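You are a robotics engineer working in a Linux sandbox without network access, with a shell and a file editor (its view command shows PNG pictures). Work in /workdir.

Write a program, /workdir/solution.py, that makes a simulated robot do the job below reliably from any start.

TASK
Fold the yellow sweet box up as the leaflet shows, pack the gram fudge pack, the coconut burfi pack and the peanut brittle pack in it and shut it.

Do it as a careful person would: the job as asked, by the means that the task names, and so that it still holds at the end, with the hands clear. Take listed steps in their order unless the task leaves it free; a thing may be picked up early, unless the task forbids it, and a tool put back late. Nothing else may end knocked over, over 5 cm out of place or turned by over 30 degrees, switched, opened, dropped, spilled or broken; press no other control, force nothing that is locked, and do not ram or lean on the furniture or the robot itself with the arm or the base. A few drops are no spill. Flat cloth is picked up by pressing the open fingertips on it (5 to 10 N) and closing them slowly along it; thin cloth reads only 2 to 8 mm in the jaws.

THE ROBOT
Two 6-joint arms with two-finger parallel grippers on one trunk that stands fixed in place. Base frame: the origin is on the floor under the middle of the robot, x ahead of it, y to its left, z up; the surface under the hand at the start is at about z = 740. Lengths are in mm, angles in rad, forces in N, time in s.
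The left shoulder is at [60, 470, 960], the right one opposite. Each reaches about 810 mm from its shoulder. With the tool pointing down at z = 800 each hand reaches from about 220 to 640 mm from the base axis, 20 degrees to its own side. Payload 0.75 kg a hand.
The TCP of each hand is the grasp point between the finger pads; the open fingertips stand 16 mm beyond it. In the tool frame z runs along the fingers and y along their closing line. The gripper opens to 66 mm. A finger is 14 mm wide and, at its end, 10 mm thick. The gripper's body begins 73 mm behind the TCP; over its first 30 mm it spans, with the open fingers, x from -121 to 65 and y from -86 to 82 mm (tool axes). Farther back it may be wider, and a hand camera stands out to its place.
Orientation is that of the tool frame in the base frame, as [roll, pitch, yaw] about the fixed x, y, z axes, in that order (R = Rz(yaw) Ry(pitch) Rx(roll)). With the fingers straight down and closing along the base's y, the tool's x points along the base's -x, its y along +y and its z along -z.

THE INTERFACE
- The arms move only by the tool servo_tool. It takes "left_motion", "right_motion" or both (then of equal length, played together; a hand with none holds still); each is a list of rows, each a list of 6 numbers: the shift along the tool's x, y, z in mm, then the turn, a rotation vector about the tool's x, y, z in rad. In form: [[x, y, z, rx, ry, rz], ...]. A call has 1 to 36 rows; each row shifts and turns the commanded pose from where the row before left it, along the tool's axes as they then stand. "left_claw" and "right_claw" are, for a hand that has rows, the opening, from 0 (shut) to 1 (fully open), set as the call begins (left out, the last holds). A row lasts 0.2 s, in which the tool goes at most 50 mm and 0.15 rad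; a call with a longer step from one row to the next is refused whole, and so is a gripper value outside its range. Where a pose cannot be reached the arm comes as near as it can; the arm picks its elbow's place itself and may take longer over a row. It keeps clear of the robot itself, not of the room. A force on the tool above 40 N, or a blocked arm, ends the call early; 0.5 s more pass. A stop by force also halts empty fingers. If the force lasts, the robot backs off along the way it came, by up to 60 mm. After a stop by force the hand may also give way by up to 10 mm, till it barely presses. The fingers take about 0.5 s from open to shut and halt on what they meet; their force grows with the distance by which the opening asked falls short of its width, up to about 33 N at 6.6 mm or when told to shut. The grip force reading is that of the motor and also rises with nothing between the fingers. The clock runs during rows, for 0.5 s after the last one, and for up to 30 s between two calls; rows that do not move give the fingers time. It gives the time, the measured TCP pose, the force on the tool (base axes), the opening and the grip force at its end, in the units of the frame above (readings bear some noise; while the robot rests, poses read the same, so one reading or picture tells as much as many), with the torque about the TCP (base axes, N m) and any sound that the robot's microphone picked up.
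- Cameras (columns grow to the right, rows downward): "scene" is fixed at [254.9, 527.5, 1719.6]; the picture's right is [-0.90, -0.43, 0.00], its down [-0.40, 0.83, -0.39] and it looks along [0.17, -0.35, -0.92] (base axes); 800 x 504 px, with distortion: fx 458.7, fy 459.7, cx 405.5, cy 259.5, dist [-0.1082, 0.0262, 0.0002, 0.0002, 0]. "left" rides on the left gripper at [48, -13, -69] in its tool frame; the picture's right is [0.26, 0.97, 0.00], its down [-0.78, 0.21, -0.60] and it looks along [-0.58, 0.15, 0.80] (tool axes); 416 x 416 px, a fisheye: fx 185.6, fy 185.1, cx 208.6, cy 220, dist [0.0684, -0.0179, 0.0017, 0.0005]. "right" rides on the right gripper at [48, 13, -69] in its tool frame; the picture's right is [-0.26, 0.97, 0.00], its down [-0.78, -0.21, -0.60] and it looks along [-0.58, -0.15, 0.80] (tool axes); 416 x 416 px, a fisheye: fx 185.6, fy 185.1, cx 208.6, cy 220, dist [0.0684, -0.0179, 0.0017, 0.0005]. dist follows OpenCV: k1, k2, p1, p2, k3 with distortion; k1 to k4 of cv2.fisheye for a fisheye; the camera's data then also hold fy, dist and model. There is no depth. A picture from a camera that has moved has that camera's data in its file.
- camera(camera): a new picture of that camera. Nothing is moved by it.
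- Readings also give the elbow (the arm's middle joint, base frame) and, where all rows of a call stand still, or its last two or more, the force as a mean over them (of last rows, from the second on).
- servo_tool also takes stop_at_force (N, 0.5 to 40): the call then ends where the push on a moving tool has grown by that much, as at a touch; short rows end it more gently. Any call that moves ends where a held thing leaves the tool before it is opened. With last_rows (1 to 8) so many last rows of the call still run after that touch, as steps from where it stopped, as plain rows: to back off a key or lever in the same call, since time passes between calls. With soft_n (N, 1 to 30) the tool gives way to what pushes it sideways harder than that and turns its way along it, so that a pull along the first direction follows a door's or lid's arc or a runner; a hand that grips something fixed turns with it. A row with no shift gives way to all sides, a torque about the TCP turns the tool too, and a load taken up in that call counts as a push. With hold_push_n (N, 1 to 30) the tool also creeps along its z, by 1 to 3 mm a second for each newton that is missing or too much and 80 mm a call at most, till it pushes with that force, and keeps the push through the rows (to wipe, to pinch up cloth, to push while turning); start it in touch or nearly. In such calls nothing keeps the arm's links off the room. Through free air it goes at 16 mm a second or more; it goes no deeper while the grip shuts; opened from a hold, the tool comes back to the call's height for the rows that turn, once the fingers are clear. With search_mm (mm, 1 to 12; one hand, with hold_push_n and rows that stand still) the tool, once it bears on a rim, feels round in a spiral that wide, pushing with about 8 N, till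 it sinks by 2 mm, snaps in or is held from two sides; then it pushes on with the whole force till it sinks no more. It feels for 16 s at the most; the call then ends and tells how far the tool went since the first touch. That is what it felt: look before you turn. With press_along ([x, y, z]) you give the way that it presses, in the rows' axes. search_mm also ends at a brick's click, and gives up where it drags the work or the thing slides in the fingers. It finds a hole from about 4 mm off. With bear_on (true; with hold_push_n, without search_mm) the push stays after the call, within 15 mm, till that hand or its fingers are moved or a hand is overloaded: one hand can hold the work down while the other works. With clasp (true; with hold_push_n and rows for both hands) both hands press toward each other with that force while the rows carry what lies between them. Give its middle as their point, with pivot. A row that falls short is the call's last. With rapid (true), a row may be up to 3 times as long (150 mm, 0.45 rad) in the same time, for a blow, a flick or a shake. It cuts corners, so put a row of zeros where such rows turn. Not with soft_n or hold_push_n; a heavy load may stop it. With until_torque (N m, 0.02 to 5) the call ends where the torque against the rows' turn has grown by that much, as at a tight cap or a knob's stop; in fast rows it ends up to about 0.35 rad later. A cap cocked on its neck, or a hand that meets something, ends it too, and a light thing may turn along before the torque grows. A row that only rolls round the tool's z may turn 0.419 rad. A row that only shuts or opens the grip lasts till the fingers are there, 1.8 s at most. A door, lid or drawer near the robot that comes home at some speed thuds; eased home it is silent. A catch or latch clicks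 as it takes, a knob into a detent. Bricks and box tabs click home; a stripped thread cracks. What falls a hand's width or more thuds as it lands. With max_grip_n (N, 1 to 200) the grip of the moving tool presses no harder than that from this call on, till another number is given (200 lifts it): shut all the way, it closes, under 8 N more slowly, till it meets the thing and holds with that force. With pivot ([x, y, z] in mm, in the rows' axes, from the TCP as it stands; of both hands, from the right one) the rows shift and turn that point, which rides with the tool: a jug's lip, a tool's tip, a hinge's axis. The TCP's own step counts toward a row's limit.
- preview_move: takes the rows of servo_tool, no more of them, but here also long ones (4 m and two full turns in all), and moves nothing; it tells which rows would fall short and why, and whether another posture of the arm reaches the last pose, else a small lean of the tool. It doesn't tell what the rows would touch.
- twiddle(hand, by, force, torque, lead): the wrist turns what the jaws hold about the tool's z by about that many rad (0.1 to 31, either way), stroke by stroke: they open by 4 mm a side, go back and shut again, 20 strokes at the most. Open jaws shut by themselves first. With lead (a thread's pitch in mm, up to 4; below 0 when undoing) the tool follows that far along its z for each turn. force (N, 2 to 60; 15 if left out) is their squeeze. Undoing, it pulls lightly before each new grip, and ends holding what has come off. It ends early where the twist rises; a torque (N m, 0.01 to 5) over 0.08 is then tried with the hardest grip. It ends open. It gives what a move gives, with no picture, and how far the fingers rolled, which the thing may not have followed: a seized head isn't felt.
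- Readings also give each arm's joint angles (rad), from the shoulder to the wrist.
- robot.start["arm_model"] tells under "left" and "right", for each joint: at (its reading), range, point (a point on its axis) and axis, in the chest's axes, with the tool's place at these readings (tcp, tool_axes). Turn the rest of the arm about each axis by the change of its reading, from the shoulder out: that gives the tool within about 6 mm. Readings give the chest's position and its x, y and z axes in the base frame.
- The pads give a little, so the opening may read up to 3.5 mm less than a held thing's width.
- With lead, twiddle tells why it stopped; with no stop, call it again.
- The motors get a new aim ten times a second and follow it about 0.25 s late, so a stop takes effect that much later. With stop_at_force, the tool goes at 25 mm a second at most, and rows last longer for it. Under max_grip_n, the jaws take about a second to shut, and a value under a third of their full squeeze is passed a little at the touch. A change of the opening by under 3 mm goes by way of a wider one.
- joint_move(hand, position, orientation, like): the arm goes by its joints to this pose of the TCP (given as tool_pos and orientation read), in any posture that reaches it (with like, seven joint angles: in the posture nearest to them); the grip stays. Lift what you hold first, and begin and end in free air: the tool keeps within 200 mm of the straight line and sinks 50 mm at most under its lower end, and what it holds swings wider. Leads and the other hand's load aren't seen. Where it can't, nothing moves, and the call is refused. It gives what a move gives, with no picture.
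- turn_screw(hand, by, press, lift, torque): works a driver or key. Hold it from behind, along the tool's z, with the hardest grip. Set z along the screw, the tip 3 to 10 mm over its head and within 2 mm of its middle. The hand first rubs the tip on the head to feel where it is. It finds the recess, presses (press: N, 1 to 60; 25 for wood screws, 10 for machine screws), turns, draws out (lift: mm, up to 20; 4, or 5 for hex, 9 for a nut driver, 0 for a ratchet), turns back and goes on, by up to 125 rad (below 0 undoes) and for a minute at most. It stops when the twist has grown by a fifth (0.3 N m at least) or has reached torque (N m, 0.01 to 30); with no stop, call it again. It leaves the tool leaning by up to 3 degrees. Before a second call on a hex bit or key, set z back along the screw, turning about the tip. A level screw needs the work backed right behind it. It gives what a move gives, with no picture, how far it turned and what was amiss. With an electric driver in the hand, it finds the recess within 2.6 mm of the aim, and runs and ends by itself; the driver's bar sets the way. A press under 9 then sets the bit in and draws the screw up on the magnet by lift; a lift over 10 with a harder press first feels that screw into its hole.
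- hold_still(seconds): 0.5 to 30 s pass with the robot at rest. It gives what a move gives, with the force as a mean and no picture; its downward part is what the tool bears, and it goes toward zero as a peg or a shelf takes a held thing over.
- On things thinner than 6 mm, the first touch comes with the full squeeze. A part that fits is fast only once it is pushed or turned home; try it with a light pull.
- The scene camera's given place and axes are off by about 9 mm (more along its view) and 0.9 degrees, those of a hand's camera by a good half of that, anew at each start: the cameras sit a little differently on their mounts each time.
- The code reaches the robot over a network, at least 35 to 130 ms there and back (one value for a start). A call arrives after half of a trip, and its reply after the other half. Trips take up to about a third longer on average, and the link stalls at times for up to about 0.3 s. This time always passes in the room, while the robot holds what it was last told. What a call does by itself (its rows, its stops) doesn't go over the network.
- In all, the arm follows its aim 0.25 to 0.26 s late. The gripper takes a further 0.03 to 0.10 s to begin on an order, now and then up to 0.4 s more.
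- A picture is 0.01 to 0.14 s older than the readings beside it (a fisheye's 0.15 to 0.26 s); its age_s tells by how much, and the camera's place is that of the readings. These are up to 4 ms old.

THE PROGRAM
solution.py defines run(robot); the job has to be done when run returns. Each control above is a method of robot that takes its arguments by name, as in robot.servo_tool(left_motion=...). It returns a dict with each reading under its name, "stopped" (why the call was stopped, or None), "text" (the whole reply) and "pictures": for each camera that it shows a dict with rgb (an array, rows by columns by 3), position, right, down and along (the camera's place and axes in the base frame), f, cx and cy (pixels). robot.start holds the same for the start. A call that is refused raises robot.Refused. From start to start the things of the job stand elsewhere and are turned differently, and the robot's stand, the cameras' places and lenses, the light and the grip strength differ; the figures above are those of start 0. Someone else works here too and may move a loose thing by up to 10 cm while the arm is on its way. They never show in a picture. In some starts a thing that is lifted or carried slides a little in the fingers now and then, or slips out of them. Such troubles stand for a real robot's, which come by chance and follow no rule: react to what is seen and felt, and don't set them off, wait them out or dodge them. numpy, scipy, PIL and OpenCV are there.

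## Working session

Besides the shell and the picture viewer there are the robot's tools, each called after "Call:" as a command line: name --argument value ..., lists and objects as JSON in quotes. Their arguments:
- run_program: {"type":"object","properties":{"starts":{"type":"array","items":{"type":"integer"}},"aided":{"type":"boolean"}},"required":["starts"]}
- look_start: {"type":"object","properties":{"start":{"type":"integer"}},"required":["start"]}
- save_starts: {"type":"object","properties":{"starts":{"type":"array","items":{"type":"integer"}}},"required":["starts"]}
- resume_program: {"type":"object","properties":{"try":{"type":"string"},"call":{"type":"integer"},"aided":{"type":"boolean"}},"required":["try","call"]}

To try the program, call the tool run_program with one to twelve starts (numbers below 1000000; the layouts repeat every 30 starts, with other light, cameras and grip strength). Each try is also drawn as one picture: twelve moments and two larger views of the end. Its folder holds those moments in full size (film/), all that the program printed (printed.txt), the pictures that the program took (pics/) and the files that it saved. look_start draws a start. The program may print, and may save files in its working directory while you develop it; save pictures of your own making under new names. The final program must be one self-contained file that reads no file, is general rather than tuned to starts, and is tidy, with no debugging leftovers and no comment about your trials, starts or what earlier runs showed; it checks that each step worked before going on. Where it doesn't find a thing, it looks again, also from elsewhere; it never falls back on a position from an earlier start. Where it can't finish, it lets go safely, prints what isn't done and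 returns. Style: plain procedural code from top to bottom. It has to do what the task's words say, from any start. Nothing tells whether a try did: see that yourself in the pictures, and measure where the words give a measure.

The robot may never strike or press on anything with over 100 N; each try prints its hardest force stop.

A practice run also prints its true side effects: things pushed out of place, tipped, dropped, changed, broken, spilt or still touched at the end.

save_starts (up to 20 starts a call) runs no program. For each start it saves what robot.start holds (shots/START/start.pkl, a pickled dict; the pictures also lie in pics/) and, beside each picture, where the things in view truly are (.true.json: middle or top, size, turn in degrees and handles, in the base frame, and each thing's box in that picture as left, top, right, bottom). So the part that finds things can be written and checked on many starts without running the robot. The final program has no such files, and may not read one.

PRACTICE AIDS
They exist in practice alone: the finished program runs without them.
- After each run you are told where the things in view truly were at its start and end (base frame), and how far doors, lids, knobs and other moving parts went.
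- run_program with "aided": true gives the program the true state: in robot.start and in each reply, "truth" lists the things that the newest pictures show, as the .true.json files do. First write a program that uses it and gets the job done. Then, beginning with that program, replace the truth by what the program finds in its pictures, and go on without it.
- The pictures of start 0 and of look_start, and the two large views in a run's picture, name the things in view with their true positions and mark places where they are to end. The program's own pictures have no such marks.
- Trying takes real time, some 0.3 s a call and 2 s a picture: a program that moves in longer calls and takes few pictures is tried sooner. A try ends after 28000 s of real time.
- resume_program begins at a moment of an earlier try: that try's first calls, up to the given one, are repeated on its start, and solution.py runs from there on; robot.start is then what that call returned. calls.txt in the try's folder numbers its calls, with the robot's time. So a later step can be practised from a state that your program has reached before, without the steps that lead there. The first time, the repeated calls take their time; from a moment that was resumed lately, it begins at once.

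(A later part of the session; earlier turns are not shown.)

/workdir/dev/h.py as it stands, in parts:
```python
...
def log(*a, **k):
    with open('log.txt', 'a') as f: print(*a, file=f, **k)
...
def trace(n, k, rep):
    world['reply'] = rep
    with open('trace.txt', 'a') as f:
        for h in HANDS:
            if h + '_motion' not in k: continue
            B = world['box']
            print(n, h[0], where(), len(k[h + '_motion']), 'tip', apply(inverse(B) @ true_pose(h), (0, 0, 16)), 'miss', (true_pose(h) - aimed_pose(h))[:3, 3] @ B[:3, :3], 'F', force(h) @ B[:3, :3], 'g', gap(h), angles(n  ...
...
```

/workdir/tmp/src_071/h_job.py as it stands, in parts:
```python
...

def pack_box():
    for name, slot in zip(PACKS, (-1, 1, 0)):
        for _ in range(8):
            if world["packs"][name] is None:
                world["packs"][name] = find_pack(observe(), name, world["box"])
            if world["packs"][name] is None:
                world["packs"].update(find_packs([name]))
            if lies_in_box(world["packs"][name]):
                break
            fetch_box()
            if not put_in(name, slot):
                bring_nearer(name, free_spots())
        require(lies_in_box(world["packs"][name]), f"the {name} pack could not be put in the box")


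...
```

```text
truly, at the start (base frame, mm): yellow sweet box middle [442.0, 289.0, 741.0], turned -58.0 degrees; gram fudge pack middle [587.0, -238.0, 753.0], turned 24.0 degrees; yellow sweet box inside top [445.0, 291.0, 742.0], turned -58.0 degrees; coconut burfi pack middle [558.0, -168.0, 753.0], turned 19.0 degrees; peanut brittle pack middle [530.0, -99.0, 753.0], turned 23.0 degrees; yellow sweet box front wall middle [360.0, 237.0, 741.0], turned to 0.0 degrees (shut 90.0, open 0.0); yellow sweet box right front ear middle [425.0, 135.0, 741.0], turned to -0.0 degrees (shut 90.0, open 0.0); yellow sweet box right outer wall middle [513.0, 176.0, 741.0], turned to 0.0 degrees (shut 90.0, open 0.0); yellow sweet box left front ear middle [296.0, 341.0, 741.0], turned to -0.0 degrees (shut 90.0, open 0.0); small steel tray middle [558.0, -168.0, 744.0], turned 22.0 degrees; yellow sweet box back wall middle [524.0, 341.0, 741.0], turned to -0.0 degrees (shut 90.0, open 0.0); yellow sweet box left outer wall middle [371.0, 402.0, 741.0], turned to -0.0 degrees (shut 90.0, open 0.0); yellow sweet box right wall top middle [534.0, 143.0, 741.0], turned to 0.0 degrees (shut 90.0, open 0.0); yellow sweet box right back ear middle [588.0, 237.0, 741.0], turned to 0.0 degrees (shut 90.0, open 0.0); yellow sweet box left wall top middle [350.0, 435.0, 741.0], turned to 0.0 degrees (shut 90.0, open 0.0); yellow sweet box right inner wall middle [554.0, 110.0, 741.0], turned to 0.0 degrees (shut 90.0, open 0.0)
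truly, at the end (base frame, mm): yellow sweet box middle [409.0, 358.0, 741.0], turned -63.0 degrees; yellow sweet box left wall top middle [366.0, 443.0, 814.0], turned to 94.3 degrees (shut 90.0, open 0.0); orange t-shirt middle [439.0, 712.0, 778.0]; yellow sweet box left outer wall middle [365.0, 445.0, 778.0], turned to 89.6 degrees (shut 90.0, open 0.0); yellow sweet box left inner wall middle [368.0, 440.0, 778.0], turned to 85.1 degrees (shut 90.0, open 0.0); yellow sweet box left lid wing middle [378.0, 438.0, 784.0], turned to 93.6 degrees (shut 90.0, open 0.0); yellow sweet box left back ear middle [399.0, 459.0, 778.0], turned to 89.5 degrees (shut 90.0, open 0.0); small steel tray middle [558.0, -168.0, 744.0], turned 22.0 degrees; yellow sweet box lid middle [416.0, 362.0, 811.0], turned to 97.1 degrees (shut 90.0, open 0.0); yellow sweet box tuck flap middle [360.0, 333.0, 776.0], turned to 82.0 degrees (shut 90.0, open 0.0); yellow sweet box front wall middle [352.0, 329.0, 777.0], turned to 85.1 degrees (shut 90.0, open 0.0); blue plastic basin middle [545.0, 707.0, 765.0], turned -90.0 degrees; yellow sweet box back wall middle [467.0, 388.0, 777.0], turned to 85.0 degrees (shut 90.0, open 0.0)
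truly, parts that move: yellow sweet box front wall turns from 90 (shut) to 0 (open) degrees: 0 at the start, -2.6 to 147.7 on the way, 85.1 at the end; yellow sweet box right front ear turns from 90 (shut) to 0 (open) degrees: -0 at the start, -22 to 164.7 on the way, 89.5 at the end; yellow sweet box right outer wall turns from 90 (shut) to 0 (open) degrees: 0 at the start, -1.3 to 90.8 on the way, 89.6 at the end; yellow sweet box left front ear turns from 90 (shut) to 0 (open) degrees: -0 at the start, -22 to 147.5 on the way, 89.5 at the end; yellow sweet box back wall turns from 90 (shut) to 0 (open) degrees: -0 at the start, -0 to 91.8 on the way, 85 at the end; yellow sweet box left outer wall turns from 90 (shut) to 0 (open) degrees: -0 at the start, -0.1 to 90.6 on the way, 89.6 at the end; yellow sweet box right wall top turns from 90 (shut) to 0 (open) degrees: 0 at the start, -0.9 to 97.3 on the way, 92.6 at the end; yellow sweet box right back ear turns from 90 (shut) to 0 (open) degrees: 0 at the start, -69.2 to 158.2 on the way, 89.8 at the end

start 47: the program ran to its end; ended at 1843 s after 948 calls; force stops 1, the hardest at 40 N; side effects: sweet box is still touched; sweet box lid is still touched; sweet box flap is still touched; picture: runs/071_start47/film.png
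truly, at the start (base frame, mm): yellow sweet box middle [259.0, 339.0, 741.0], turned -78.0 degrees; gram fudge pack middle [484.0, -121.0, 753.0], turned 28.0 degrees; yellow sweet box inside top [263.0, 340.0, 742.0], turned -78.0 degrees; coconut burfi pack middle [451.0, -54.0, 753.0], turned 23.0 degrees; peanut brittle pack middle [419.0, 14.0, 753.0], turned 27.0 degrees; small steel tray middle [451.0, -54.0, 744.0], turned 26.0 degrees; yellow sweet box right inner wall middle [304.0, 133.0, 741.0], turned to 0.0 degrees (shut 90.0, open 0.0); yellow sweet box back wall middle [355.0, 360.0, 741.0], turned to -0.0 degrees (shut 90.0, open 0.0); yellow sweet box lid middle [449.0, 380.0, 741.0], turned to -0.0 degrees (shut 90.0, open 0.0); yellow sweet box right wall top middle [296.0, 171.0, 741.0], turned to 0.0 degrees (shut 90.0, open 0.0); yellow sweet box left back ear middle [327.0, 479.0, 741.0], turned to 0.0 degrees (shut 90.0, open 0.0); yellow sweet box left lid wing middle [425.0, 493.0, 741.0], turned to 0.0 degrees (shut 90.0, open 0.0); yellow sweet box right back ear middle [379.0, 241.0, 741.0], turned to 0.0 degrees (shut 90.0, open 0.0); yellow sweet box right lid wing middle [474.0, 269.0, 741.0], turned to 0.0 degrees (shut 90.0, open 0.0); yellow sweet box tuck flap middle [539.0, 400.0, 741.0], turned to -0.0 degrees (shut 90.0, open 0.0); yellow sweet box right outer wall middle [288.0, 209.0, 741.0], turned to 0.0 degrees (shut 90.0, open 0.0)
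truly, at the end (base frame, mm): yellow sweet box middle [254.0, 521.0, 871.0], turned 47.0 degrees; gram fudge pack middle [253.0, 500.0, 886.0], turned 135.0 degrees; yellow sweet box inside top [252.0, 524.0, 872.0], turned 47.0 degrees; coconut burfi pack middle [308.0, 558.0, 858.0], turned 135.0 degrees; peanut brittle pack middle [281.0, 529.0, 872.0], turned 135.0 degrees; yellow sweet box lid middle [218.0, 614.0, 993.0], turned to -28.0 degrees (shut 90.0, open 0.0); yellow sweet box right lid wing middle [297.0, 664.0, 975.0], turned to 80.5 degrees (shut 90.0, open 0.0); yellow sweet box tuck flap middle [230.0, 623.0, 1035.0], turned to 132.4 degrees (shut 90.0, open 0.0); yellow sweet box right wall top middle [336.0, 599.0, 908.0], turned to 93.2 degrees (shut 90.0, open 0.0); yellow sweet box left lid wing middle [182.0, 542.0, 1034.0], turned to 92.1 degrees (shut 90.0, open 0.0); yellow sweet box right inner wall middle [324.0, 590.0, 875.0], turned to 86.2 degrees (shut 90.0, open 0.0); yellow sweet box right front ear middle [351.0, 567.0, 871.0], turned to 89.5 degrees (shut 90.0, open 0.0); yellow sweet box left back ear middle [177.0, 489.0, 939.0], turned to 89.5 degrees (shut 90.0, open 0.0); yellow sweet box left wall top middle [213.0, 470.0, 970.0], turned to 95.0 degrees (shut 90.0, open 0.0); yellow sweet box front wall middle [309.0, 483.0, 900.0], turned to 86.7 degrees (shut 90.0, open 0.0); yellow sweet box left outer wall middle [201.0, 461.0, 937.0], turned to 89.6 degrees (shut 90.0, open 0.0)
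truly, parts that move: yellow sweet box right inner wall turns from 90 (shut) to 0 (open) degrees: 0 at the start, 0 to 109.6 on the way, 86.2 at the end; yellow sweet box back wall turns from 90 (shut) to 0 (open) degrees: -0 at the start, -0 to 91.1 on the way, 85 at the end; yellow sweet box lid turns from 90 (shut) to 0 (open) degrees: -0 at the start, -37.5 to 20.1 on the way, -28 at the end; yellow sweet box right wall top turns from 90 (shut) to 0 (open) degrees: 0 at the start, -0.6 to 97.7 on the way, 93.2 at the end; yellow sweet box left back ear turns from 90 (shut) to 0 (open) degrees: 0 at the start, -70.8 to 154.5 on the way, 89.5 at the end; yellow sweet box left lid wing turns from 90 (shut) to 0 (open) degrees: 0 at the start, -43.2 to 156.1 on the way, 92.1 at the end; yellow sweet box right back ear turns from 90 (shut) to 0 (open) degrees: 0 at the start, -70.8 to 152 on the way, 89.5 at the end; yellow sweet box right lid wing turns from 90 (shut) to 0 (open) degrees: 0 at the start, 0 to 154.9 on the way, 80.5 at the end
Not done: shutting it, because the box is no longer recognised.

start 49: the program ran to its end; ended at 1937 s after 973 calls; force stops 1, the hardest at 40 N; side effects: none; picture: runs/071_start49/film.png
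truly, at the start (base frame, mm): yellow sweet box middle [357.0, 259.0, 741.0], turned -105.0 degrees; gram fudge pack middle [562.0, -88.0, 753.0], turned -159.0 degrees; yellow sweet box inside top [361.0, 258.0, 742.0], turned -105.0 degrees; coconut burfi pack middle [586.0, -159.0, 753.0], turned -164.0 degrees; peanut brittle pack middle [609.0, -231.0, 753.0], turned -160.0 degrees; yellow sweet box right outer wall middle [322.0, 130.0, 741.0], turned to 0.0 degrees (shut 90.0, open 0.0); yellow sweet box right wall top middle [312.0, 92.0, 741.0], turned to 0.0 degrees (shut 90.0, open 0.0); yellow sweet box right inner wall middle [302.0, 55.0, 741.0], turned to 0.0 degrees (shut 90.0, open 0.0); yellow sweet box right front ear middle [233.0, 167.0, 741.0], turned to -0.0 degrees (shut 90.0, open 0.0); yellow sweet box right back ear middle [418.0, 116.0, 741.0], turned to 0.0 degrees (shut 90.0, open 0.0); yellow sweet box front wall middle [264.0, 284.0, 741.0], turned to 0.0 degrees (shut 90.0, open 0.0); yellow sweet box back wall middle [452.0, 233.0, 741.0], turned to -0.0 degrees (shut 90.0, open 0.0); yellow sweet box right lid wing middle [515.0, 97.0, 741.0], turned to 0.0 degrees (shut 90.0, open 0.0); yellow sweet box lid middle [544.0, 208.0, 741.0], turned to -0.0 degrees (shut 90.0, open 0.0); yellow sweet box left outer wall middle [392.0, 388.0, 741.0], turned to -0.0 degrees (shut 90.0, open 0.0); yellow sweet box left front ear middle [297.0, 402.0, 741.0], turned to -0.0 degrees (shut 90.0, open 0.0)
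truly, at the end (base frame, mm): orange t-shirt middle [388.0, 712.0, 778.0]; yellow sweet box left wall top middle [363.0, 435.0, 814.0], turned to 94.8 degrees (shut 90.0, open 0.0); yellow sweet box left outer wall middle [362.0, 437.0, 778.0], turned to 89.7 degrees (shut 90.0, open 0.0); yellow sweet box left lid wing middle [366.0, 428.0, 784.0], turned to 91.1 degrees (shut 90.0, open 0.0); yellow sweet box left inner wall middle [364.0, 431.0, 778.0], turned to 84.6 degrees (shut 90.0, open 0.0); blue plastic basin middle [495.0, 707.0, 765.0], turned -90.0 degrees; small steel tray middle [586.0, -159.0, 744.0], turned -161.0 degrees; yellow sweet box lid middle [401.0, 348.0, 812.0], turned to 91.0 degrees (shut 90.0, open 0.0); yellow sweet box tuck flap middle [346.0, 324.0, 776.0], turned to 88.5 degrees (shut 90.0, open 0.0); yellow sweet box front wall middle [342.0, 322.0, 777.0], turned to 85.0 degrees (shut 90.0, open 0.0); yellow sweet box back wall middle [456.0, 372.0, 778.0], turned to 91.0 degrees (shut 90.0, open 0.0); checked towel middle [593.0, 715.0, 769.0]
truly, parts that move: yellow sweet box right outer wall turns from 90 (shut) to 0 (open) degrees: 0 at the start, -4.5 to 90.5 on the way, 89.6 at the end; yellow sweet box right wall top turns from 90 (shut) to 0 (open) degrees: 0 at the start, -0.6 to 96.2 on the way, 93.6 at the end; yellow sweet box right inner wall turns from 90 (shut) to 0 (open) degrees: 0 at the start, 0 to 109.3 on the way, 85.8 at the end; yellow sweet box right front ear turns from 90 (shut) to 0 (open) degrees: -0 at the start, -16.6 to 164.1 on the way, 89.6 at the end; yellow sweet box right back ear turns from 90 (shut) to 0 (open) degrees: 0 at the start, -68.6 to 152.5 on the way, 89.6 at the end; yellow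 sweet box front wall turns from 90 (shut) to 0 (open) degrees: 0 at the start, 0 to 145.7 on the way, 85 at the end; yellow sweet box back wall turns from 90 (shut) to 0 (open) degrees: -0 at the start, -0 to 136.4 on the way, 91 at the end; yellow sweet box right lid wing turns from 90 (shut) to 0 (open) degrees: 0 at the start, 0 to 153.5 on the way, 89.5 at the end
```

```bash
cd /workdir; for s in 36 40 54 30 31 33 34 38 43 44 47 49; do echo -n "$s: "; ./sl 071_start$s 900 | sed -E 's/END.*//; s/pack_box/P/g'; done; grep -E "STOP|pack|held|^3[0-9]|^4[0-9]" runs/071_start47/log.txt | tail -8 | cut -c1-220;  tail -5 runs/071_start44/log.txt | cut -c1-220
```

```text
36: (422 sl sl sl h lift_wing of_back sl sl h lift_front of_front fi fi LF RF n_front CT n_front ROLL seat fi carry h fi fi LF RF CT ROLL seat fi carry [STOP767] P [STOP796] P P P P fi bend_tuck shut_lid 
40: (265 sl h lift_wing of_back sl sl sl h lift_front of_front fi fi LF RF n_front CT ROLL seat fi carry h fi fi LF RF CT ROLL seat fi carry P P P fi fi bend_tuck shut_lid 
54: (343 sl sl h lift_wing of_back sl sl sl h lift_front of_front fi fi LF RF n_front CT ROLL seat fi carry h fi fi LF RF CT [STOP659] ROLL seat fi carry P P P bend_tuck shut_lid 
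30: (347 sl h lift_wing of_back sl sl h lift_front of_front fi fi LF RF n_front CT n_front [STOP420] [STOP423] ROLL seat fi carry h fi fi LF RF CT ROLL seat fi carry P P P fi bend_tuck shut_lid 
31: (347 sl sl sl h lift_wing of_back [STOP221] sl [STOP246] sl sl h lift_front of_front fi fi LF RF n_front CT n_front ROLL seat fi carry h fi fi LF LF LF RF CT ROLL seat fi carry P P P P bend_tuck shut_lid 
33: (326 sl sl sl sl h lift_wing of_back sl sl h lift_front of_front sl h fi fi LF RF n_front CT [STOP524] ROLL seat fi carry h fi fi LF RF CT [STOP722] [STOP725] ROLL seat fi carry P P P P bend_tuck shut_lid 
34: (312 sl h lift_wing of_back sl sl sl h lift_front of_front fi fi LF RF n_front CT [STOP434] ROLL seat fi carry h fi fi LF RF CT ROLL seat fi carry P P P fi bend_tuck shut_lid 
38: (369 sl h lift_wing of_back sl sl h lift_front of_front sl h fi fi LF RF n_front CT n_front [STOP466] ROLL seat fi carry h fi fi LF RF CT ROLL h seat fi carry P P P bend_tuck shut_lid 
43: (350 sl h lift_wing of_back sl sl sl h [STOP276] lift_front lift_front of_front fi fi LF RF n_front CT ROLL seat fi carry h fi fi LF RF CT [STOP654] [STOP657] ROLL seat fi carry P P P bend_tuck shut_lid 
44: (450 sl sl h lift_wing of_back sl sl h lift_front of_front fi fi LF RF n_front CT [STOP433] [STOP435] [STOP436] ROLL seat fi carry h fi fi LF h RF CT [STOP658] ROLL seat fi carry P [STOP807] P P P fi bend_tuck shut_lid shut_lid 
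47: (265 sl h lift_wing lift_wing of_back sl sl sl h lift_front of_front fi fi LF RF n_front CT ROLL seat fi carry h fi fi LF RF CT ROLL seat fi carry P P P bend_tuck [STOP912] shut_lid 
49: (358 sl h lift_wing lift_wing of_back [STOP199] sl sl h lift_front of_front fi fi LF RF n_front CT n_front [STOP435] ROLL seat fi carry h fi fi LF RF CT [STOP636] [STOP639] ROLL seat fi carry P P P P bend_tuck shut_lid 
  pack09 c838 pack_box coconut (426 294 28) ERR 0 -3 1 z 751 tilt 0
  pack10 c845 take peanut (420 10 27) ERR -3 -1 0 z 753 tilt 0
  held c856 0 true [0.9 0.8 4.2]
35 c875 t1663 pack_box (400 342 -65) f=87 b=90 lw=92 rw=86 A 0.84 ERR -0 1 0 lt=89/96 li=90/84
  pack11 c875 pack_box peanut (404 344 26) ERR 1 0 1 z 751 tilt 0
36 c894 t1714 bend_tuck (435 360 -63) f=88 b=89 lid=6 t=46 lw=93 rw=86 A 0.83 ERR -1 -0 -0 lt=89/95 li=90/84
  STOP 912 row 4 (left hand): the force on the tool passed its limit at 40 N  shut_box>shut_lid
37 c940 t1821 shut_lid (140 319 -72) f=88 b=89 lid=13 t=28 lw=93 rw=86 A 0.68,0.77,0.71,0.70,0.60,0.61 ERR -117 -129 180 lid=13/-27 t=28/122 lt=89/95 li=90/84 TILT 21
37 c957 t1773 fold_in (403 344 -65) f=86 b=92 lid=-5 lw=96 rw=96 A 0.77,0.78 ERR 4 3 1 lt=89/96 li=92/84 rt=36/94 ri=134/86 rw=96/90
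38 c992 t1865 bend_tuck (438 363 -64) f=88 b=90 lid=4 t=42 lw=94 rw=93 A 0.74,0.74,0.71,0.71,0.69,0.69 ERR 4 2 -1 lt=89/95 li=92/84 rt=35/94 ri=133/86
39 c1021 t1934 shut_lid (424 360 -64) f=90 b=90 lid=86 t=97 lw=94 rw=93 A 0.96 ERR 7 5 -0 lid=86/93 t=97/85 li=92/85 rt=35/93 ri=133/87
40 c1036 t1979 shut_lid (420 356 -64) f=95 b=86 lid=97 t=79 lw=94 rw=93 A 0.93 ERR 4 2 -0 f=95/85 li=92/85 rt=36/93
END c1044 t1995 f=85 b=85 lid=97 t=82 lo=90 lt=94 li=85 lfe=90 lbe=90 lw=94 ro=90 rt=93 ri=87 rfe=90 rbe=90 rw=90 | box [409, 358, 741] yaw -63 tilt 0
```

View /workdir/runs/071_start47/film.png

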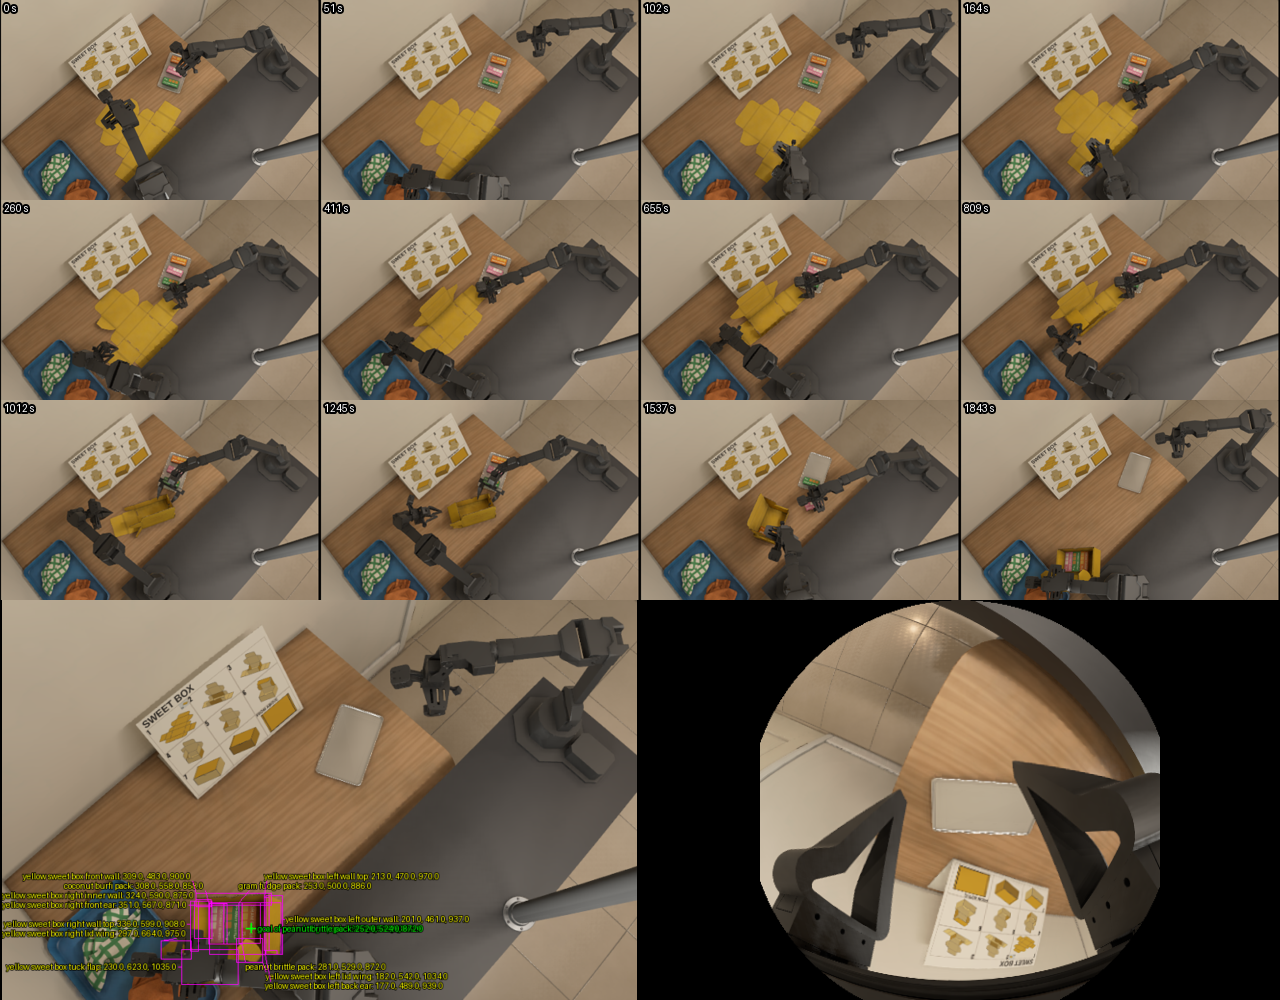

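```bash
cd /workdir; ./tr 071_start47 876 925 215 | sed -E 's/ (lo|lt|li|lfe|lbe|ro|rt|ri|rfe|rbe)=[-0-9]+//g'; echo; ./tr 071_start49 936 965 215 | sed -E 's/ (lo|lt|li|lfe|lbe|ro|rt|ri|rfe|rbe)=[-0-9]+//g'
```

```text
876 l bend_tuck 4 tip [-83.4 -79.7 294.2] miss [1.8 -5. -5.9] F [1.6 2.5 -5.9] g 66.1 f=87 lid=-3 lw=92 rw=81 | box [394, 341, 741] yaw -65 tilt 0
877 l swing 32 tip [1.2 63.1 282.7] miss [1.3 -3.6 -4.6] F [-6.7 -10.6 -6.3] g 46.0 b=91 lid=-3 lw=92 rw=81 | box [394, 341, 741] yaw -65 tilt 0
878 l settle 1 tip [-0.1 66.9 287.2] miss [-0.1 0.2 -0.2] F [-8.1 -10.5 -5.5] g 46.0 b=91 lid=-3 lw=92 rw=81 | box [394, 341, 741] yaw -65 tilt 0
879 l bend_tuck 7 tip [0.4 66.5 234.4] miss [0.4 1.5 2.] F [1.2 1.2 4.1] g 46.0 b=91 lid=-3 lw=92 rw=81 | box [394, 341, 741] yaw -65 tilt 0
880 l set_grip 3 tip [0.6 66.3 232.9] miss [0.6 1.2 0.6] F [0.3 2.2 7.3] g 1.2 b=91 lid=-4 lw=92 rw=81 | box [394, 341, 741] yaw -65 tilt 0
881 l bend_tuck 22 tip [3.2 26.7 183.7] miss [3.5 0.9 -0.9] F [-5.1 -3.1 5.5] g 1.2 f=87 b=91 lid=13 t=87 lw=92 rw=81 | box [437, 361, 745] yaw -64 tilt 3
883 l bend_tuck 17 tip [1. 34.1 216.2] miss [1.4 2.5 1.] F [-0.2 -0.7 -0.7] g 1.2 f=87 b=91 lid=10 t=44 lw=92 rw=81 | box [430, 360, 744] yaw -63 tilt 2
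884 l set_grip 3 tip [1.6 34.4 217.9] miss [1.9 2.9 2.8] F [1.5 0.1 -5.3] g 46.6 f=87 b=91 lid=3 t=45 lw=92 rw=81 | box [430, 360, 741] yaw -63 tilt 0
885 l bend_tuck 4 tip [2.3 -43.4 266.6] miss [2.6 0. 1.6] F [1.4 1.2 -7.3] g 46.6 f=87 lid=3 t=45 lw=92 rw=81 | box [430, 360, 741] yaw -63 tilt 0
895 l shut_lid 4 tip [-85.6 -116.1 274.5] miss [1.4 -3.9 -5.5] F [1. 2.9 -6.6] g 65.8 f=87 lid=3 t=45 lw=92 rw=81 | box [430, 360, 741] yaw -63 tilt 0
896 l swing 32 tip [0.5 48.6 269.8] miss [0.6 -3.4 -3.1] F [-6.7 -9.7 -4.4] g 65.8 b=91 lid=3 t=45 lw=92 rw=81 | box [430, 360, 741] yaw -63 tilt 0
897 l shut_lid 2 tip [1.8 49.3 241.8] miss [1.8 -2.8 -1.1] F [1.4 0.8 5.7] g 65.8 b=91 lid=3 t=45 lw=92 rw=81 | box [430, 360, 741] yaw -63 tilt 0
898 l settle 1 tip [-0.2 51.2 239.5] miss [-0.1 -0.8 -3.3] F [-5.8 -8.9 -3.6] g 65.8 b=91 lid=3 t=45 lw=92 rw=81 | box [430, 360, 741] yaw -63 tilt 0
899 l settle 1 tip [-0.4 51.2 241.3] miss [-0.4 -0.8 -1.5] F [-7.1 -10.2 -3.6] g 65.8 b=91 lid=3 t=45 lw=92 rw=81 | box [430, 360, 741] yaw -63 tilt 0
900 l settle 1 tip [0.1 52.6 243.1] miss [0.1 0.6 0.3] F [-7.3 -10.7 -4.] g 65.8 b=91 lid=3 t=45 lw=92 rw=81 | box [430, 360, 741] yaw -63 tilt 0
901 l shut_lid 14 tip [0.7 49.5 177.6] miss [0.6 2.7 4.7] F [0.8 0.4 7.] g 65.8 b=91 t=110 lw=92 rw=81 | box [430, 360, 741] yaw -63 tilt 0
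902 l shut_lid 2 tip [0.7 37.5 176.4] miss [0.6 3.5 3.5] F [6.6 10.5 2.] g 41.4 b=91 t=112 lw=92 rw=81 | box [430, 360, 741] yaw -63 tilt 0
903 l shut_lid 3 tip [1.1 24.5 170.4] miss [1. 4.1 4.5] F [7.7 9.8 2.7] g 41.5 f=87 b=91 lid=9 t=113 lw=92 rw=81 | box [430, 360, 741] yaw -63 tilt 0
904 l shut_lid 2 tip [1. 11.8 161.] miss [1. 3.7 3.9] F [7.6 8.7 1.1] g 42.2 f=87 b=91 lid=18 t=114 lw=92 rw=81 | box [430, 360, 741] yaw -63 tilt 0
905 l shut_lid 2 tip [1.3 7.5 157.2] miss [1.1 9.7 10.6] F [6.3 12.1 6.6] g 43.4 f=87 b=91 lid=20 t=116 lw=92 rw=81 | box [430, 360, 741] yaw -63 tilt 0
906 l shut_lid 2 tip [3.2 -2.3 146.2] miss [3. 8.4 11.5] F [4.7 7. 5.2] g 47.9 f=87 b=91 lid=19 t=125 lw=92 rw=81 | box [421, 353, 741] yaw -63 tilt 0
907 l shut_lid 2 tip [4.4 -9.1 133.5] miss [4.1 8. 11.7] F [0. 2.9 4.1] g 46.4 f=87 b=91 lid=19 t=138 lw=92 rw=81 | box [409, 346, 741] yaw -63 tilt 0
908 l shut_lid 2 tip [3.5 -12.4 114.1] miss [3.4 8.9 6.] F [1.3 4.5 9.7] g 51.1 f=87 b=91 lid=19 t=133 lw=92 rw=80 | box [403, 344, 741] yaw -63 tilt 0
909 l shut_lid 2 tip [3. -14.8 98.9] miss [3.1 8.9 4.2] F [3.1 5.3 9.9] g 56.2 f=87 b=91 lid=20 t=129 lw=92 rw=80 | box [394, 340, 742] yaw -62 tilt 1
910 l shut_lid 2 tip [4.7 -6.9 98.8] miss [4.6 17.2 17.1] F [-1.2 9.8 23.2] g 55.5 f=87 b=91 lid=20 t=136 lw=92 rw=80 | box [390, 337, 742] yaw -63 tilt 0
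911 l shut_lid 6 tip [6.2 -20.8 106.] miss [5.7 19.2 19.5] F [-7.2 -0.2 19.8] g 66.1 f=87 b=91 lid=4 t=107 lw=92 rw=80 | box [390, 337, 741] yaw -63 tilt 0
912 l shut_lid 4 tip [9.5 -18.1 105.7] miss [8.6 21.7 34.2] F [0. 0.3 5.1] g 66.1 f=87 b=91 lid=3 t=106 lw=92 rw=80 | box [390, 337, 741] yaw -63 tilt 0
913 l press 3 tip [9.2 -19.8 106.] miss [-0.2 -1.7 0.3] F [-1.5 -0.6 11.1] g 66.0 f=87 b=91 lid=4 t=105 lw=92 rw=80 | box [390, 337, 741] yaw -63 tilt 0
915 l press 3 tip [9.4 -18.8 107.5] miss [-0. -0.7 1.8] F [-0.5 -0.1 -1.6] g 66.0 f=87 b=91 lid=3 t=105 lw=92 rw=80 | box [390, 337, 741] yaw -63 tilt 0
916 l let_up 5 tip [8. -19.5 204.9] miss [-1.3 -1.2 -5.7] F [0.8 0. -9.8] g 66.0 b=91 lid=-16 t=104 lw=92 rw=80 | box [414, 349, 822] yaw -63 tilt 19

937 l shut_lid 4 tip [-83.8 -82.8 277.6] miss [-2.2 1.6 -2.4] F [-0.6 0.5 -6.1] g 65.6 f=86 b=90 t=52 lw=91 rw=90 | box [406, 348, 741] yaw -65 tilt 0
938 l swing 32 tip [-2.1 56.3 267.5] miss [-2. 2.1 -2.9] F [-7.7 -10.2 -5.4] g 65.6 b=90 t=52 lw=91 rw=90 | box [406, 348, 741] yaw -65 tilt 0
939 l shut_lid 2 tip [-1.4 58.2 240.3] miss [-1.4 3.9 -0.1] F [2.2 2.2 5.] g 65.6 b=90 t=52 lw=91 rw=90 | box [406, 348, 741] yaw -65 tilt 0
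940 l settle 1 tip [-1.2 55.7 239.] miss [-1.2 1.3 -1.4] F [8.5 11.3 2.3] g 65.6 b=90 t=52 lw=91 rw=90 | box [406, 348, 741] yaw -65 tilt 0
941 l settle 1 tip [-0.5 54.3 241.3] miss [-0.6 -0.2 0.9] F [5.8 7.2 -0.4] g 65.6 b=90 t=52 lw=91 rw=90 | box [406, 348, 741] yaw -65 tilt 0
942 l shut_lid 14 tip [-0. 48.8 175.4] miss [-0. -0.9 0.2] F [1.3 0.7 7.2] g 65.7 b=90 t=115 lw=91 rw=90 | box [406, 348, 741] yaw -65 tilt 0
943 l shut_lid 2 tip [-0.2 36.9 175.5] miss [-0.3 -0.1 0.3] F [8.9 10.1 1.] g 40.5 f=86 b=90 t=115 lw=91 rw=90 | box [406, 348, 741] yaw -65 tilt 0
944 l shut_lid 3 tip [-0.3 22.6 172.] miss [-0.4 0.4 3.5] F [6.7 8.9 2.1] g 40.5 f=86 b=90 lid=9 t=112 lw=91 rw=90 | box [406, 348, 741] yaw -65 tilt 0
945 l shut_lid 3 tip [-0.2 8.9 162.2] miss [-0.3 -0. 2.5] F [7.9 7.6 2.8] g 41.4 f=86 b=90 lid=18 t=114 lw=91 rw=90 | box [406, 348, 741] yaw -65 tilt 0
946 l shut_lid 3 tip [-0. -1.5 153.3] miss [-0.3 0.9 4.2] F [7.8 7. 3.1] g 40.0 f=86 b=90 lid=26 t=115 lw=91 rw=90 | box [406, 348, 741] yaw -65 tilt 0
947 l shut_lid 3 tip [0.3 -11.7 140.3] miss [0.1 0.1 3.5] F [6.7 6.3 2.7] g 44.3 f=86 b=90 lid=35 t=114 lw=91 rw=90 | box [406, 348, 741] yaw -65 tilt 0
948 l shut_lid 2 tip [0.8 -19.3 127.4] miss [0.5 -0.5 4.1] F [1.2 0.4 5.3] g 45.6 f=86 b=91 lid=42 t=116 lw=91 rw=90 | box [406, 348, 741] yaw -65 tilt 0
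949 l shut_lid 2 tip [0.8 -24.1 109.4] miss [0.6 -0.9 0.2] F [1.7 1.1 8.1] g 50.3 f=86 b=91 lid=53 t=116 lw=91 rw=90 | box [406, 348, 741] yaw -65 tilt 0
950 l shut_lid 2 tip [-0.3 -26.9 93.2] miss [-0.5 -1.2 -2.] F [3.3 1.8 5.7] g 50.7 f=86 b=91 lid=64 t=117 lw=91 rw=90 | box [407, 349, 741] yaw -65 tilt 0
951 l shut_lid 2 tip [-0.7 -27.6 81.7] miss [-0.9 -1. 0.4] F [2. 0.2 7.3] g 55.2 f=86 b=91 lid=71 t=113 lw=91 rw=90 | box [408, 349, 741] yaw -65 tilt 0
952 l shut_lid 6 tip [-3. -43.6 85.9] miss [-2.9 -0.8 -0.5] F [-6.6 -5.1 2.6] g 66.4 f=85 b=91 lid=79 t=97 lw=91 rw=90 | box [400, 348, 741] yaw -67 tilt 0
953 l shut_lid 4 tip [-1.7 -43.4 72.8] miss [-1.8 -0.6 1.4] F [-0.7 -1. 12.3] g 65.5 f=85 b=91 lid=91 t=88 lw=91 rw=90 | box [400, 348, 741] yaw -67 tilt 0
954 l press 3 tip [-1.8 -43.5 72.7] miss [-1.8 -0.7 1.3] F [-0.9 -1.3 14.7] g 65.8 f=85 b=91 lid=91 t=88 lw=91 rw=90 | box [400, 348, 741] yaw -67 tilt 0
956 l press 3 tip [-1.6 -43.3 72.9] miss [-1.6 -0.4 1.5] F [-2.2 -2.7 -0.3] g 65.4 f=85 b=91 lid=91 t=88 lw=91 rw=90 | box [400, 348, 741] yaw -67 tilt 0
957 l let_up 5 tip [-3.5 -43.6 173.] miss [-3.5 -0.6 -3.4] F [-1.5 -0.6 -6.9] g 66.1 f=85 b=91 lid=91 t=88 lw=91 rw=90 | box [401, 348, 741] yaw -67 tilt 0
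```

```bash
cd /workdir; grep -E "STOP|pack|held|^3[0-9]|^4[0-9]" runs/071_start44/log.txt | tail -22 | cut -c1-200; grep -E "STOP|pack|held|^3[0-9]|^4[0-9]" runs/071_start36/log.txt | tail -28 | cut -c1-170
```

```text
  held c776 0 true [-0.2  0.3 -4.7]
33 c795 t1522 pack_box (399 344 -66) f=89 b=90 lw=96 rw=91 A 0.89 ERR 2 2 -1 lt=89/96 li=91/84 rt=37/94
  pack06 c795 pack_box gram (384 394 26) ERR 1 0 1 z 751 tilt 0
  pack07 c802 take coconut (560 -173 18) ERR -0 0 0 z 753 tilt 0
  STOP 807 row 4 (right hand): the held thing left the tool;  pack_box>bring_nearer>take
34 c816 t1552 pack_box (399 343 -66) f=88 b=90 lw=96 rw=92 A 0.88 ERR 2 2 -1 lt=89/96 li=91/84 rt=37/94
  pack08 c816 pack_box coconut None 
  pack09 c824 find_packs coconut (561 -174 18) ERR -0 -0 1 z 753 tilt 0
  pack10 c831 take coconut (561 -174 18) ERR -0 -0 0 z 753 tilt 0
  pack11 c854 take coconut (359 45 60) ERR -1 2 0 z 749 tilt 0
  held c865 2 true [ 0.1  1.  -4.6]
35 c882 t1644 pack_box (401 342 -65) f=88 b=90 lw=95 rw=87 A 0.80 ERR 3 2 0 lt=89/96 li=91/84 rt=37/94 ri=138/86 rw=87/80
  pack12 c882 pack_box coconut (429 295 26) ERR 3 -1 1 z 751 tilt 0
  pack13 c889 take peanut (534 -103 23) ERR 1 1 0 z 753 tilt 0
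  pack14 c912 take peanut (359 42 59) ERR -1 4 -0 z 749 tilt 0
  held c923 4 true [ 2.3  0.5 -5.8]
36 c944 t1731 pack_box (401 342 -66) f=88 b=90 lw=96 rw=84 A 0.78,0.78 ERR 3 2 -0 lt=89/96 li=91/84 rt=36/94 ri=134/86
  pack15 c944 pack_box peanut (411 344 26) ERR 2 0 0 z 751 tilt 0
37 c957 t1773 fold_in (403 344 -65) f=86 b=92 lid=-5 lw=96 rw=96 A 0.77,0.78 ERR 4 3 1 lt=89/96 li=92/84 rt=36/94 ri=134/86 rw=96/90
38 c992 t1865 bend_tuck (438 363 -64) f=88 b=90 lid=4 t=42 lw=94 rw=93 A 0.74,0.74,0.71,0.71,0.69,0.69 ERR 4 2 -1 lt=89/95 li=92/84 rt=35/94 ri=133/86
39 c1021 t1934 shut_lid (424 360 -64) f=90 b=90 lid=86 t=97 lw=94 rw=93 A 0.96 ERR 7 5 -0 lid=86/93 t=97/85 li=92/85 rt=35/93 ri=133/87
40 c1036 t1979 shut_lid (420 356 -64) f=95 b=86 lid=97 t=79 lw=94 rw=93 A 0.93 ERR 4 2 -0 f=95/85 li=92/85 rt=36/93
  pack04 c759 take gram (482 -91 84) ERR 2 1 -0 z 753 tilt 0
  STOP 767 row 3 (right hand): the held thing left the tool;  pack_box>bring_nearer>lay_down>swing
34 c776 t1519 pack_box (401 342 -65) f=88 b=91 lid=-4 lw=95 rw=89 A 0.98 ERR 0 2 -0 lt=88/96
  pack05 c776 pack_box gram None 
  pack06 c784 find_packs gram (480 -83 80) ERR 2 1 0 z 753 tilt 0
  pack07 c791 take gram (479 -84 80) ERR 1 0 -0 z 753 tilt 0
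  STOP 796 row 4 (right hand): the held thing left the tool;  pack_box>bring_nearer>take
35 c805 t1555 pack_box (400 342 -66) f=88 b=91 lid=-4 lw=95 rw=88 A 0.98 ERR 0 2 -0 lt=88/96
  pack08 c805 pack_box gram None 
  pack09 c813 find_packs gram (476 -83 78) ERR 3 1 0 z 753 tilt 0
  pack10 c820 take gram (475 -84 78) ERR 2 0 0 z 753 tilt 0
  pack11 c843 take gram (317 41 62) ERR 1 1 -1 z 749 tilt 0
  held c854 2 true [ 3.   0.4 -2.7]
36 c874 t1650 pack_box (398 344 -67) f=88 b=91 lid=-4 lw=95 rw=89 A 0.94 ERR 1 3 -1
  pack12 c874 pack_box gram (382 392 24) ERR -2 0 1 z 751 tilt 0
  pack13 c881 take coconut (563 -101 80) ERR 2 2 0 z 753 tilt 0
  pack14 c904 take coconut (318 60 63) ERR 0 -0 0 z 749 tilt 0
  held c914 2 true [ 1.5  0.6 -2. ]
37 c933 t1738 pack_box (399 343 -67) f=88 b=91 lid=-4 lw=95 rw=84 A 0.88 ERR 0 2 -0
  pack15 c933 pack_box coconut (426 296 24) ERR 2 0 0 z 751 tilt 0
  pack16 c940 take peanut (637 -118 84) ERR 1 -5 0 z 753 tilt 0
  pack17 c963 take peanut (318 70 90) ERR 1 0 0 z 749 tilt 0
  held c974 2 true [ 1.2  0.3 -3.1]
38 c994 t1827 pack_box (399 343 -67) f=88 b=91 lid=-4 lw=95 rw=84 A 0.85 ERR 1 2 -0
  pack18 c994 pack_box peanut (404 348 24) ERR 0 2 0 z 751 tilt 0
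39 c1007 t1866 fold_in (399 343 -67) f=88 b=91 lid=-5 lw=95 rw=89 A 0.85 ERR 1 2 -0
40 c1027 t1918 bend_tuck (430 362 -66) f=88 b=90 lid=4 t=45 lw=95 rw=91 A 0.83 ERR 0 2 0
41 c1056 t1982 shut_lid (419 361 -67) f=87 b=92 lid=89 t=93 lw=95 rw=91 A 0.98 ERR 1 4 0
```

```bash
cd /workdir; cat dev/tk2.py; python3 - <<'E'
import re,glob,numpy as np
def vec(l,k):
    m=re.search(k+r' \[([^\]]*)\]',l); return np.array([float(x) for x in m.group(1).split()])
for d in sorted(glob.glob('/workdir/runs/07[01]_start*')+glob.glob('/workdir/runs/069_start*')):
    L=[l for l in open(d+'/trace.txt') if re.search(r'shut_lid \d+ tip',l)]
    if len(L)<12: continue
    last=[l for l in open(d+'/log.txt') if ' shut_lid (' in l][0]
    print(d[-11:],' '.join('%2.0f'%np.linalg.norm(vec(l,'miss')) for l in L[2:14]),'| z',' '.join('%2.0f'%vec(l,'miss')[2] for l in L[2:14]),re.findall(r' (?:b|lid)=(\d+) ',last)[:2])
E
```

```text
"""tk2.py run:obs ... : re-track saved observations and draw them"""
import sys,time
exec(open('/workdir/dev/tk.py').read().split("if __name__")[0])
ims=[]
for a in sys.argv[1:]:
    r,k=a.split(':'); o,pics=loadobs('/workdir/runs/%s/obs_%s.pkl'%(r,k)); world['locked']=o['locked']
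    s=track(pics,o['start'],o['before'],o['worked']); T=o['box']
    print(a,'A %.2f'%agreement(pics,s),'d %.1f %.1f %.1f'%(s[0]-T[0,3],s[1]-T[1,3],wrap(s[2]-yaw_of(T))),' '.join('%s=%.0f/%.0f'%(ab(k),v,o['fold'][k]) for k,v in zip(CREASES,s[3:]) if abs(v-o['fold'][k])>3))
    ims.append(draw(pics,s,1.5))
cv2.imwrite('/workdir/tmp/a.png',np.hstack(ims))
069_start12  1  1  5  6  6  6  6  4  3  3  3  8 | z  1  0  4  6  6  6  6  1  2  1  1  7 ['88']
069_start20  1  1  3  4  4  4  5  2  2  1  2  1 | z  1  1  3  4  4  4  4 -1 -2 -1 -2  1 ['93']
069_start22  3  3  5  4  6  6  4  3  4  4  3  3 | z  3  3  4  4  6  6  3  1  2  2  2  2 ['93']
/070_start2  4  3  6  6  6  6  7  4  4  4  2  3 | z  3  2  5  6  6  5  6  1  1  1  1  2 ['92']
070_start29  4  5  7  6  8  8  8  5  5  4  2  4 | z  3  5  7  6  7  8  7  4  4  2  2  3 ['92']
070_start41  4  6  8  7  9  9 11  6  6  5  4  6 | z  2  4  6  6  7  8  8 -0  0  1 -1  1 ['91']
070_start45  2  2  3  2  4  6  5  1  2  2  3  2 | z  1 -0  3  2  4  5  5 -0 -1 -1 -0  1 ['94']
070_start46  3  1  4  4  4  5  7  4  4  4  2  2 | z  1  1  4  4  4  5  6  2  1 -0  1  2 ['93']
070_start53  4  4  7  4  4  7  7  3  4  3  3  3 | z  4  3  6  3  3  6  7  2  3  1  2  2 ['91']
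070_start54  2  2  5  4  6  5  6 10 18 31  4  8 | z  1  2  4  4  6  5  6  9 16 28  3  7 ['91']
070_start55  3  4  7  6  8  8  7  4  4  4  4  4 | z  2  3  6  6  7  7  6  2  1  1  1  2 ['94']
070_start58  1  1  3  2  4  3  4  4  4  4  3  3 | z -0  1  2  2  4  3  4 -3 -2 -2 -2  1 ['92']
071_start30  2  2  5  5  5  6  6  4  3  2  3  2 | z  2  2  4  5  5  6  5  2  0 -1  1  2 ['93']
071_start31  4  4  6  7  9  8  7  5  5  5  5  5 | z  4  3  5  6  7  6  5  1  1  2  0  1 ['93']
071_start33  3  2  5  5  7  7  7  4  5  5  3  3 | z  3  1  4  4  6  6  6 -0  1  2  1  1 ['92']
071_start34  2  1  3  2  5  3  3  1  3  3  4  3 | z  2 -0  3  2  4  2  2 -0 -0 -1 -1  1 ['92']
071_start36  2  2  3  4  5  4  5  4  2  2  4  4 | z  2 -1  2  3  4  4  4 -1 -0 -1  0  2 ['92']
071_start38  2  2  6  6  6  5  8  3  3  3  4  3 | z  2  2  5  5  6  5  7 -0  0  1  1  1 ['94']
071_start40  1  2  4  4  5  6  6  2  2  2  1  2 | z  1  2  4  4  5  6  6  1  0  1  1  2 ['95']
071_start43  2  4  6  7  8  8  8  3  3  4  4  4 | z  2  3  6  7  8  7  7  0  1  1 -0  2 ['92']
071_start44  1  2  2  3  5  5  5  1  2  1  3  8 | z  1  2  2  3  4  5  5  1 -2 -1 -1  6 ['90']
071_start47  5  5  6  5 14 15 15 11 10 25 28 41 | z  5  4  4  4 11 12 12  6  4 17 20 34 ['89']
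071_start49  1  0  4  3  4  4  4  1  2  1  3  2 | z  0  0  4  2  4  4  4  0 -2  0 -0  1 ['94']
071_start54  2  2  5  4  6  6  5  2  1  1  2  2 | z  2  2  5  4  6  6  5  0  1  1  1  2 ['91']
```

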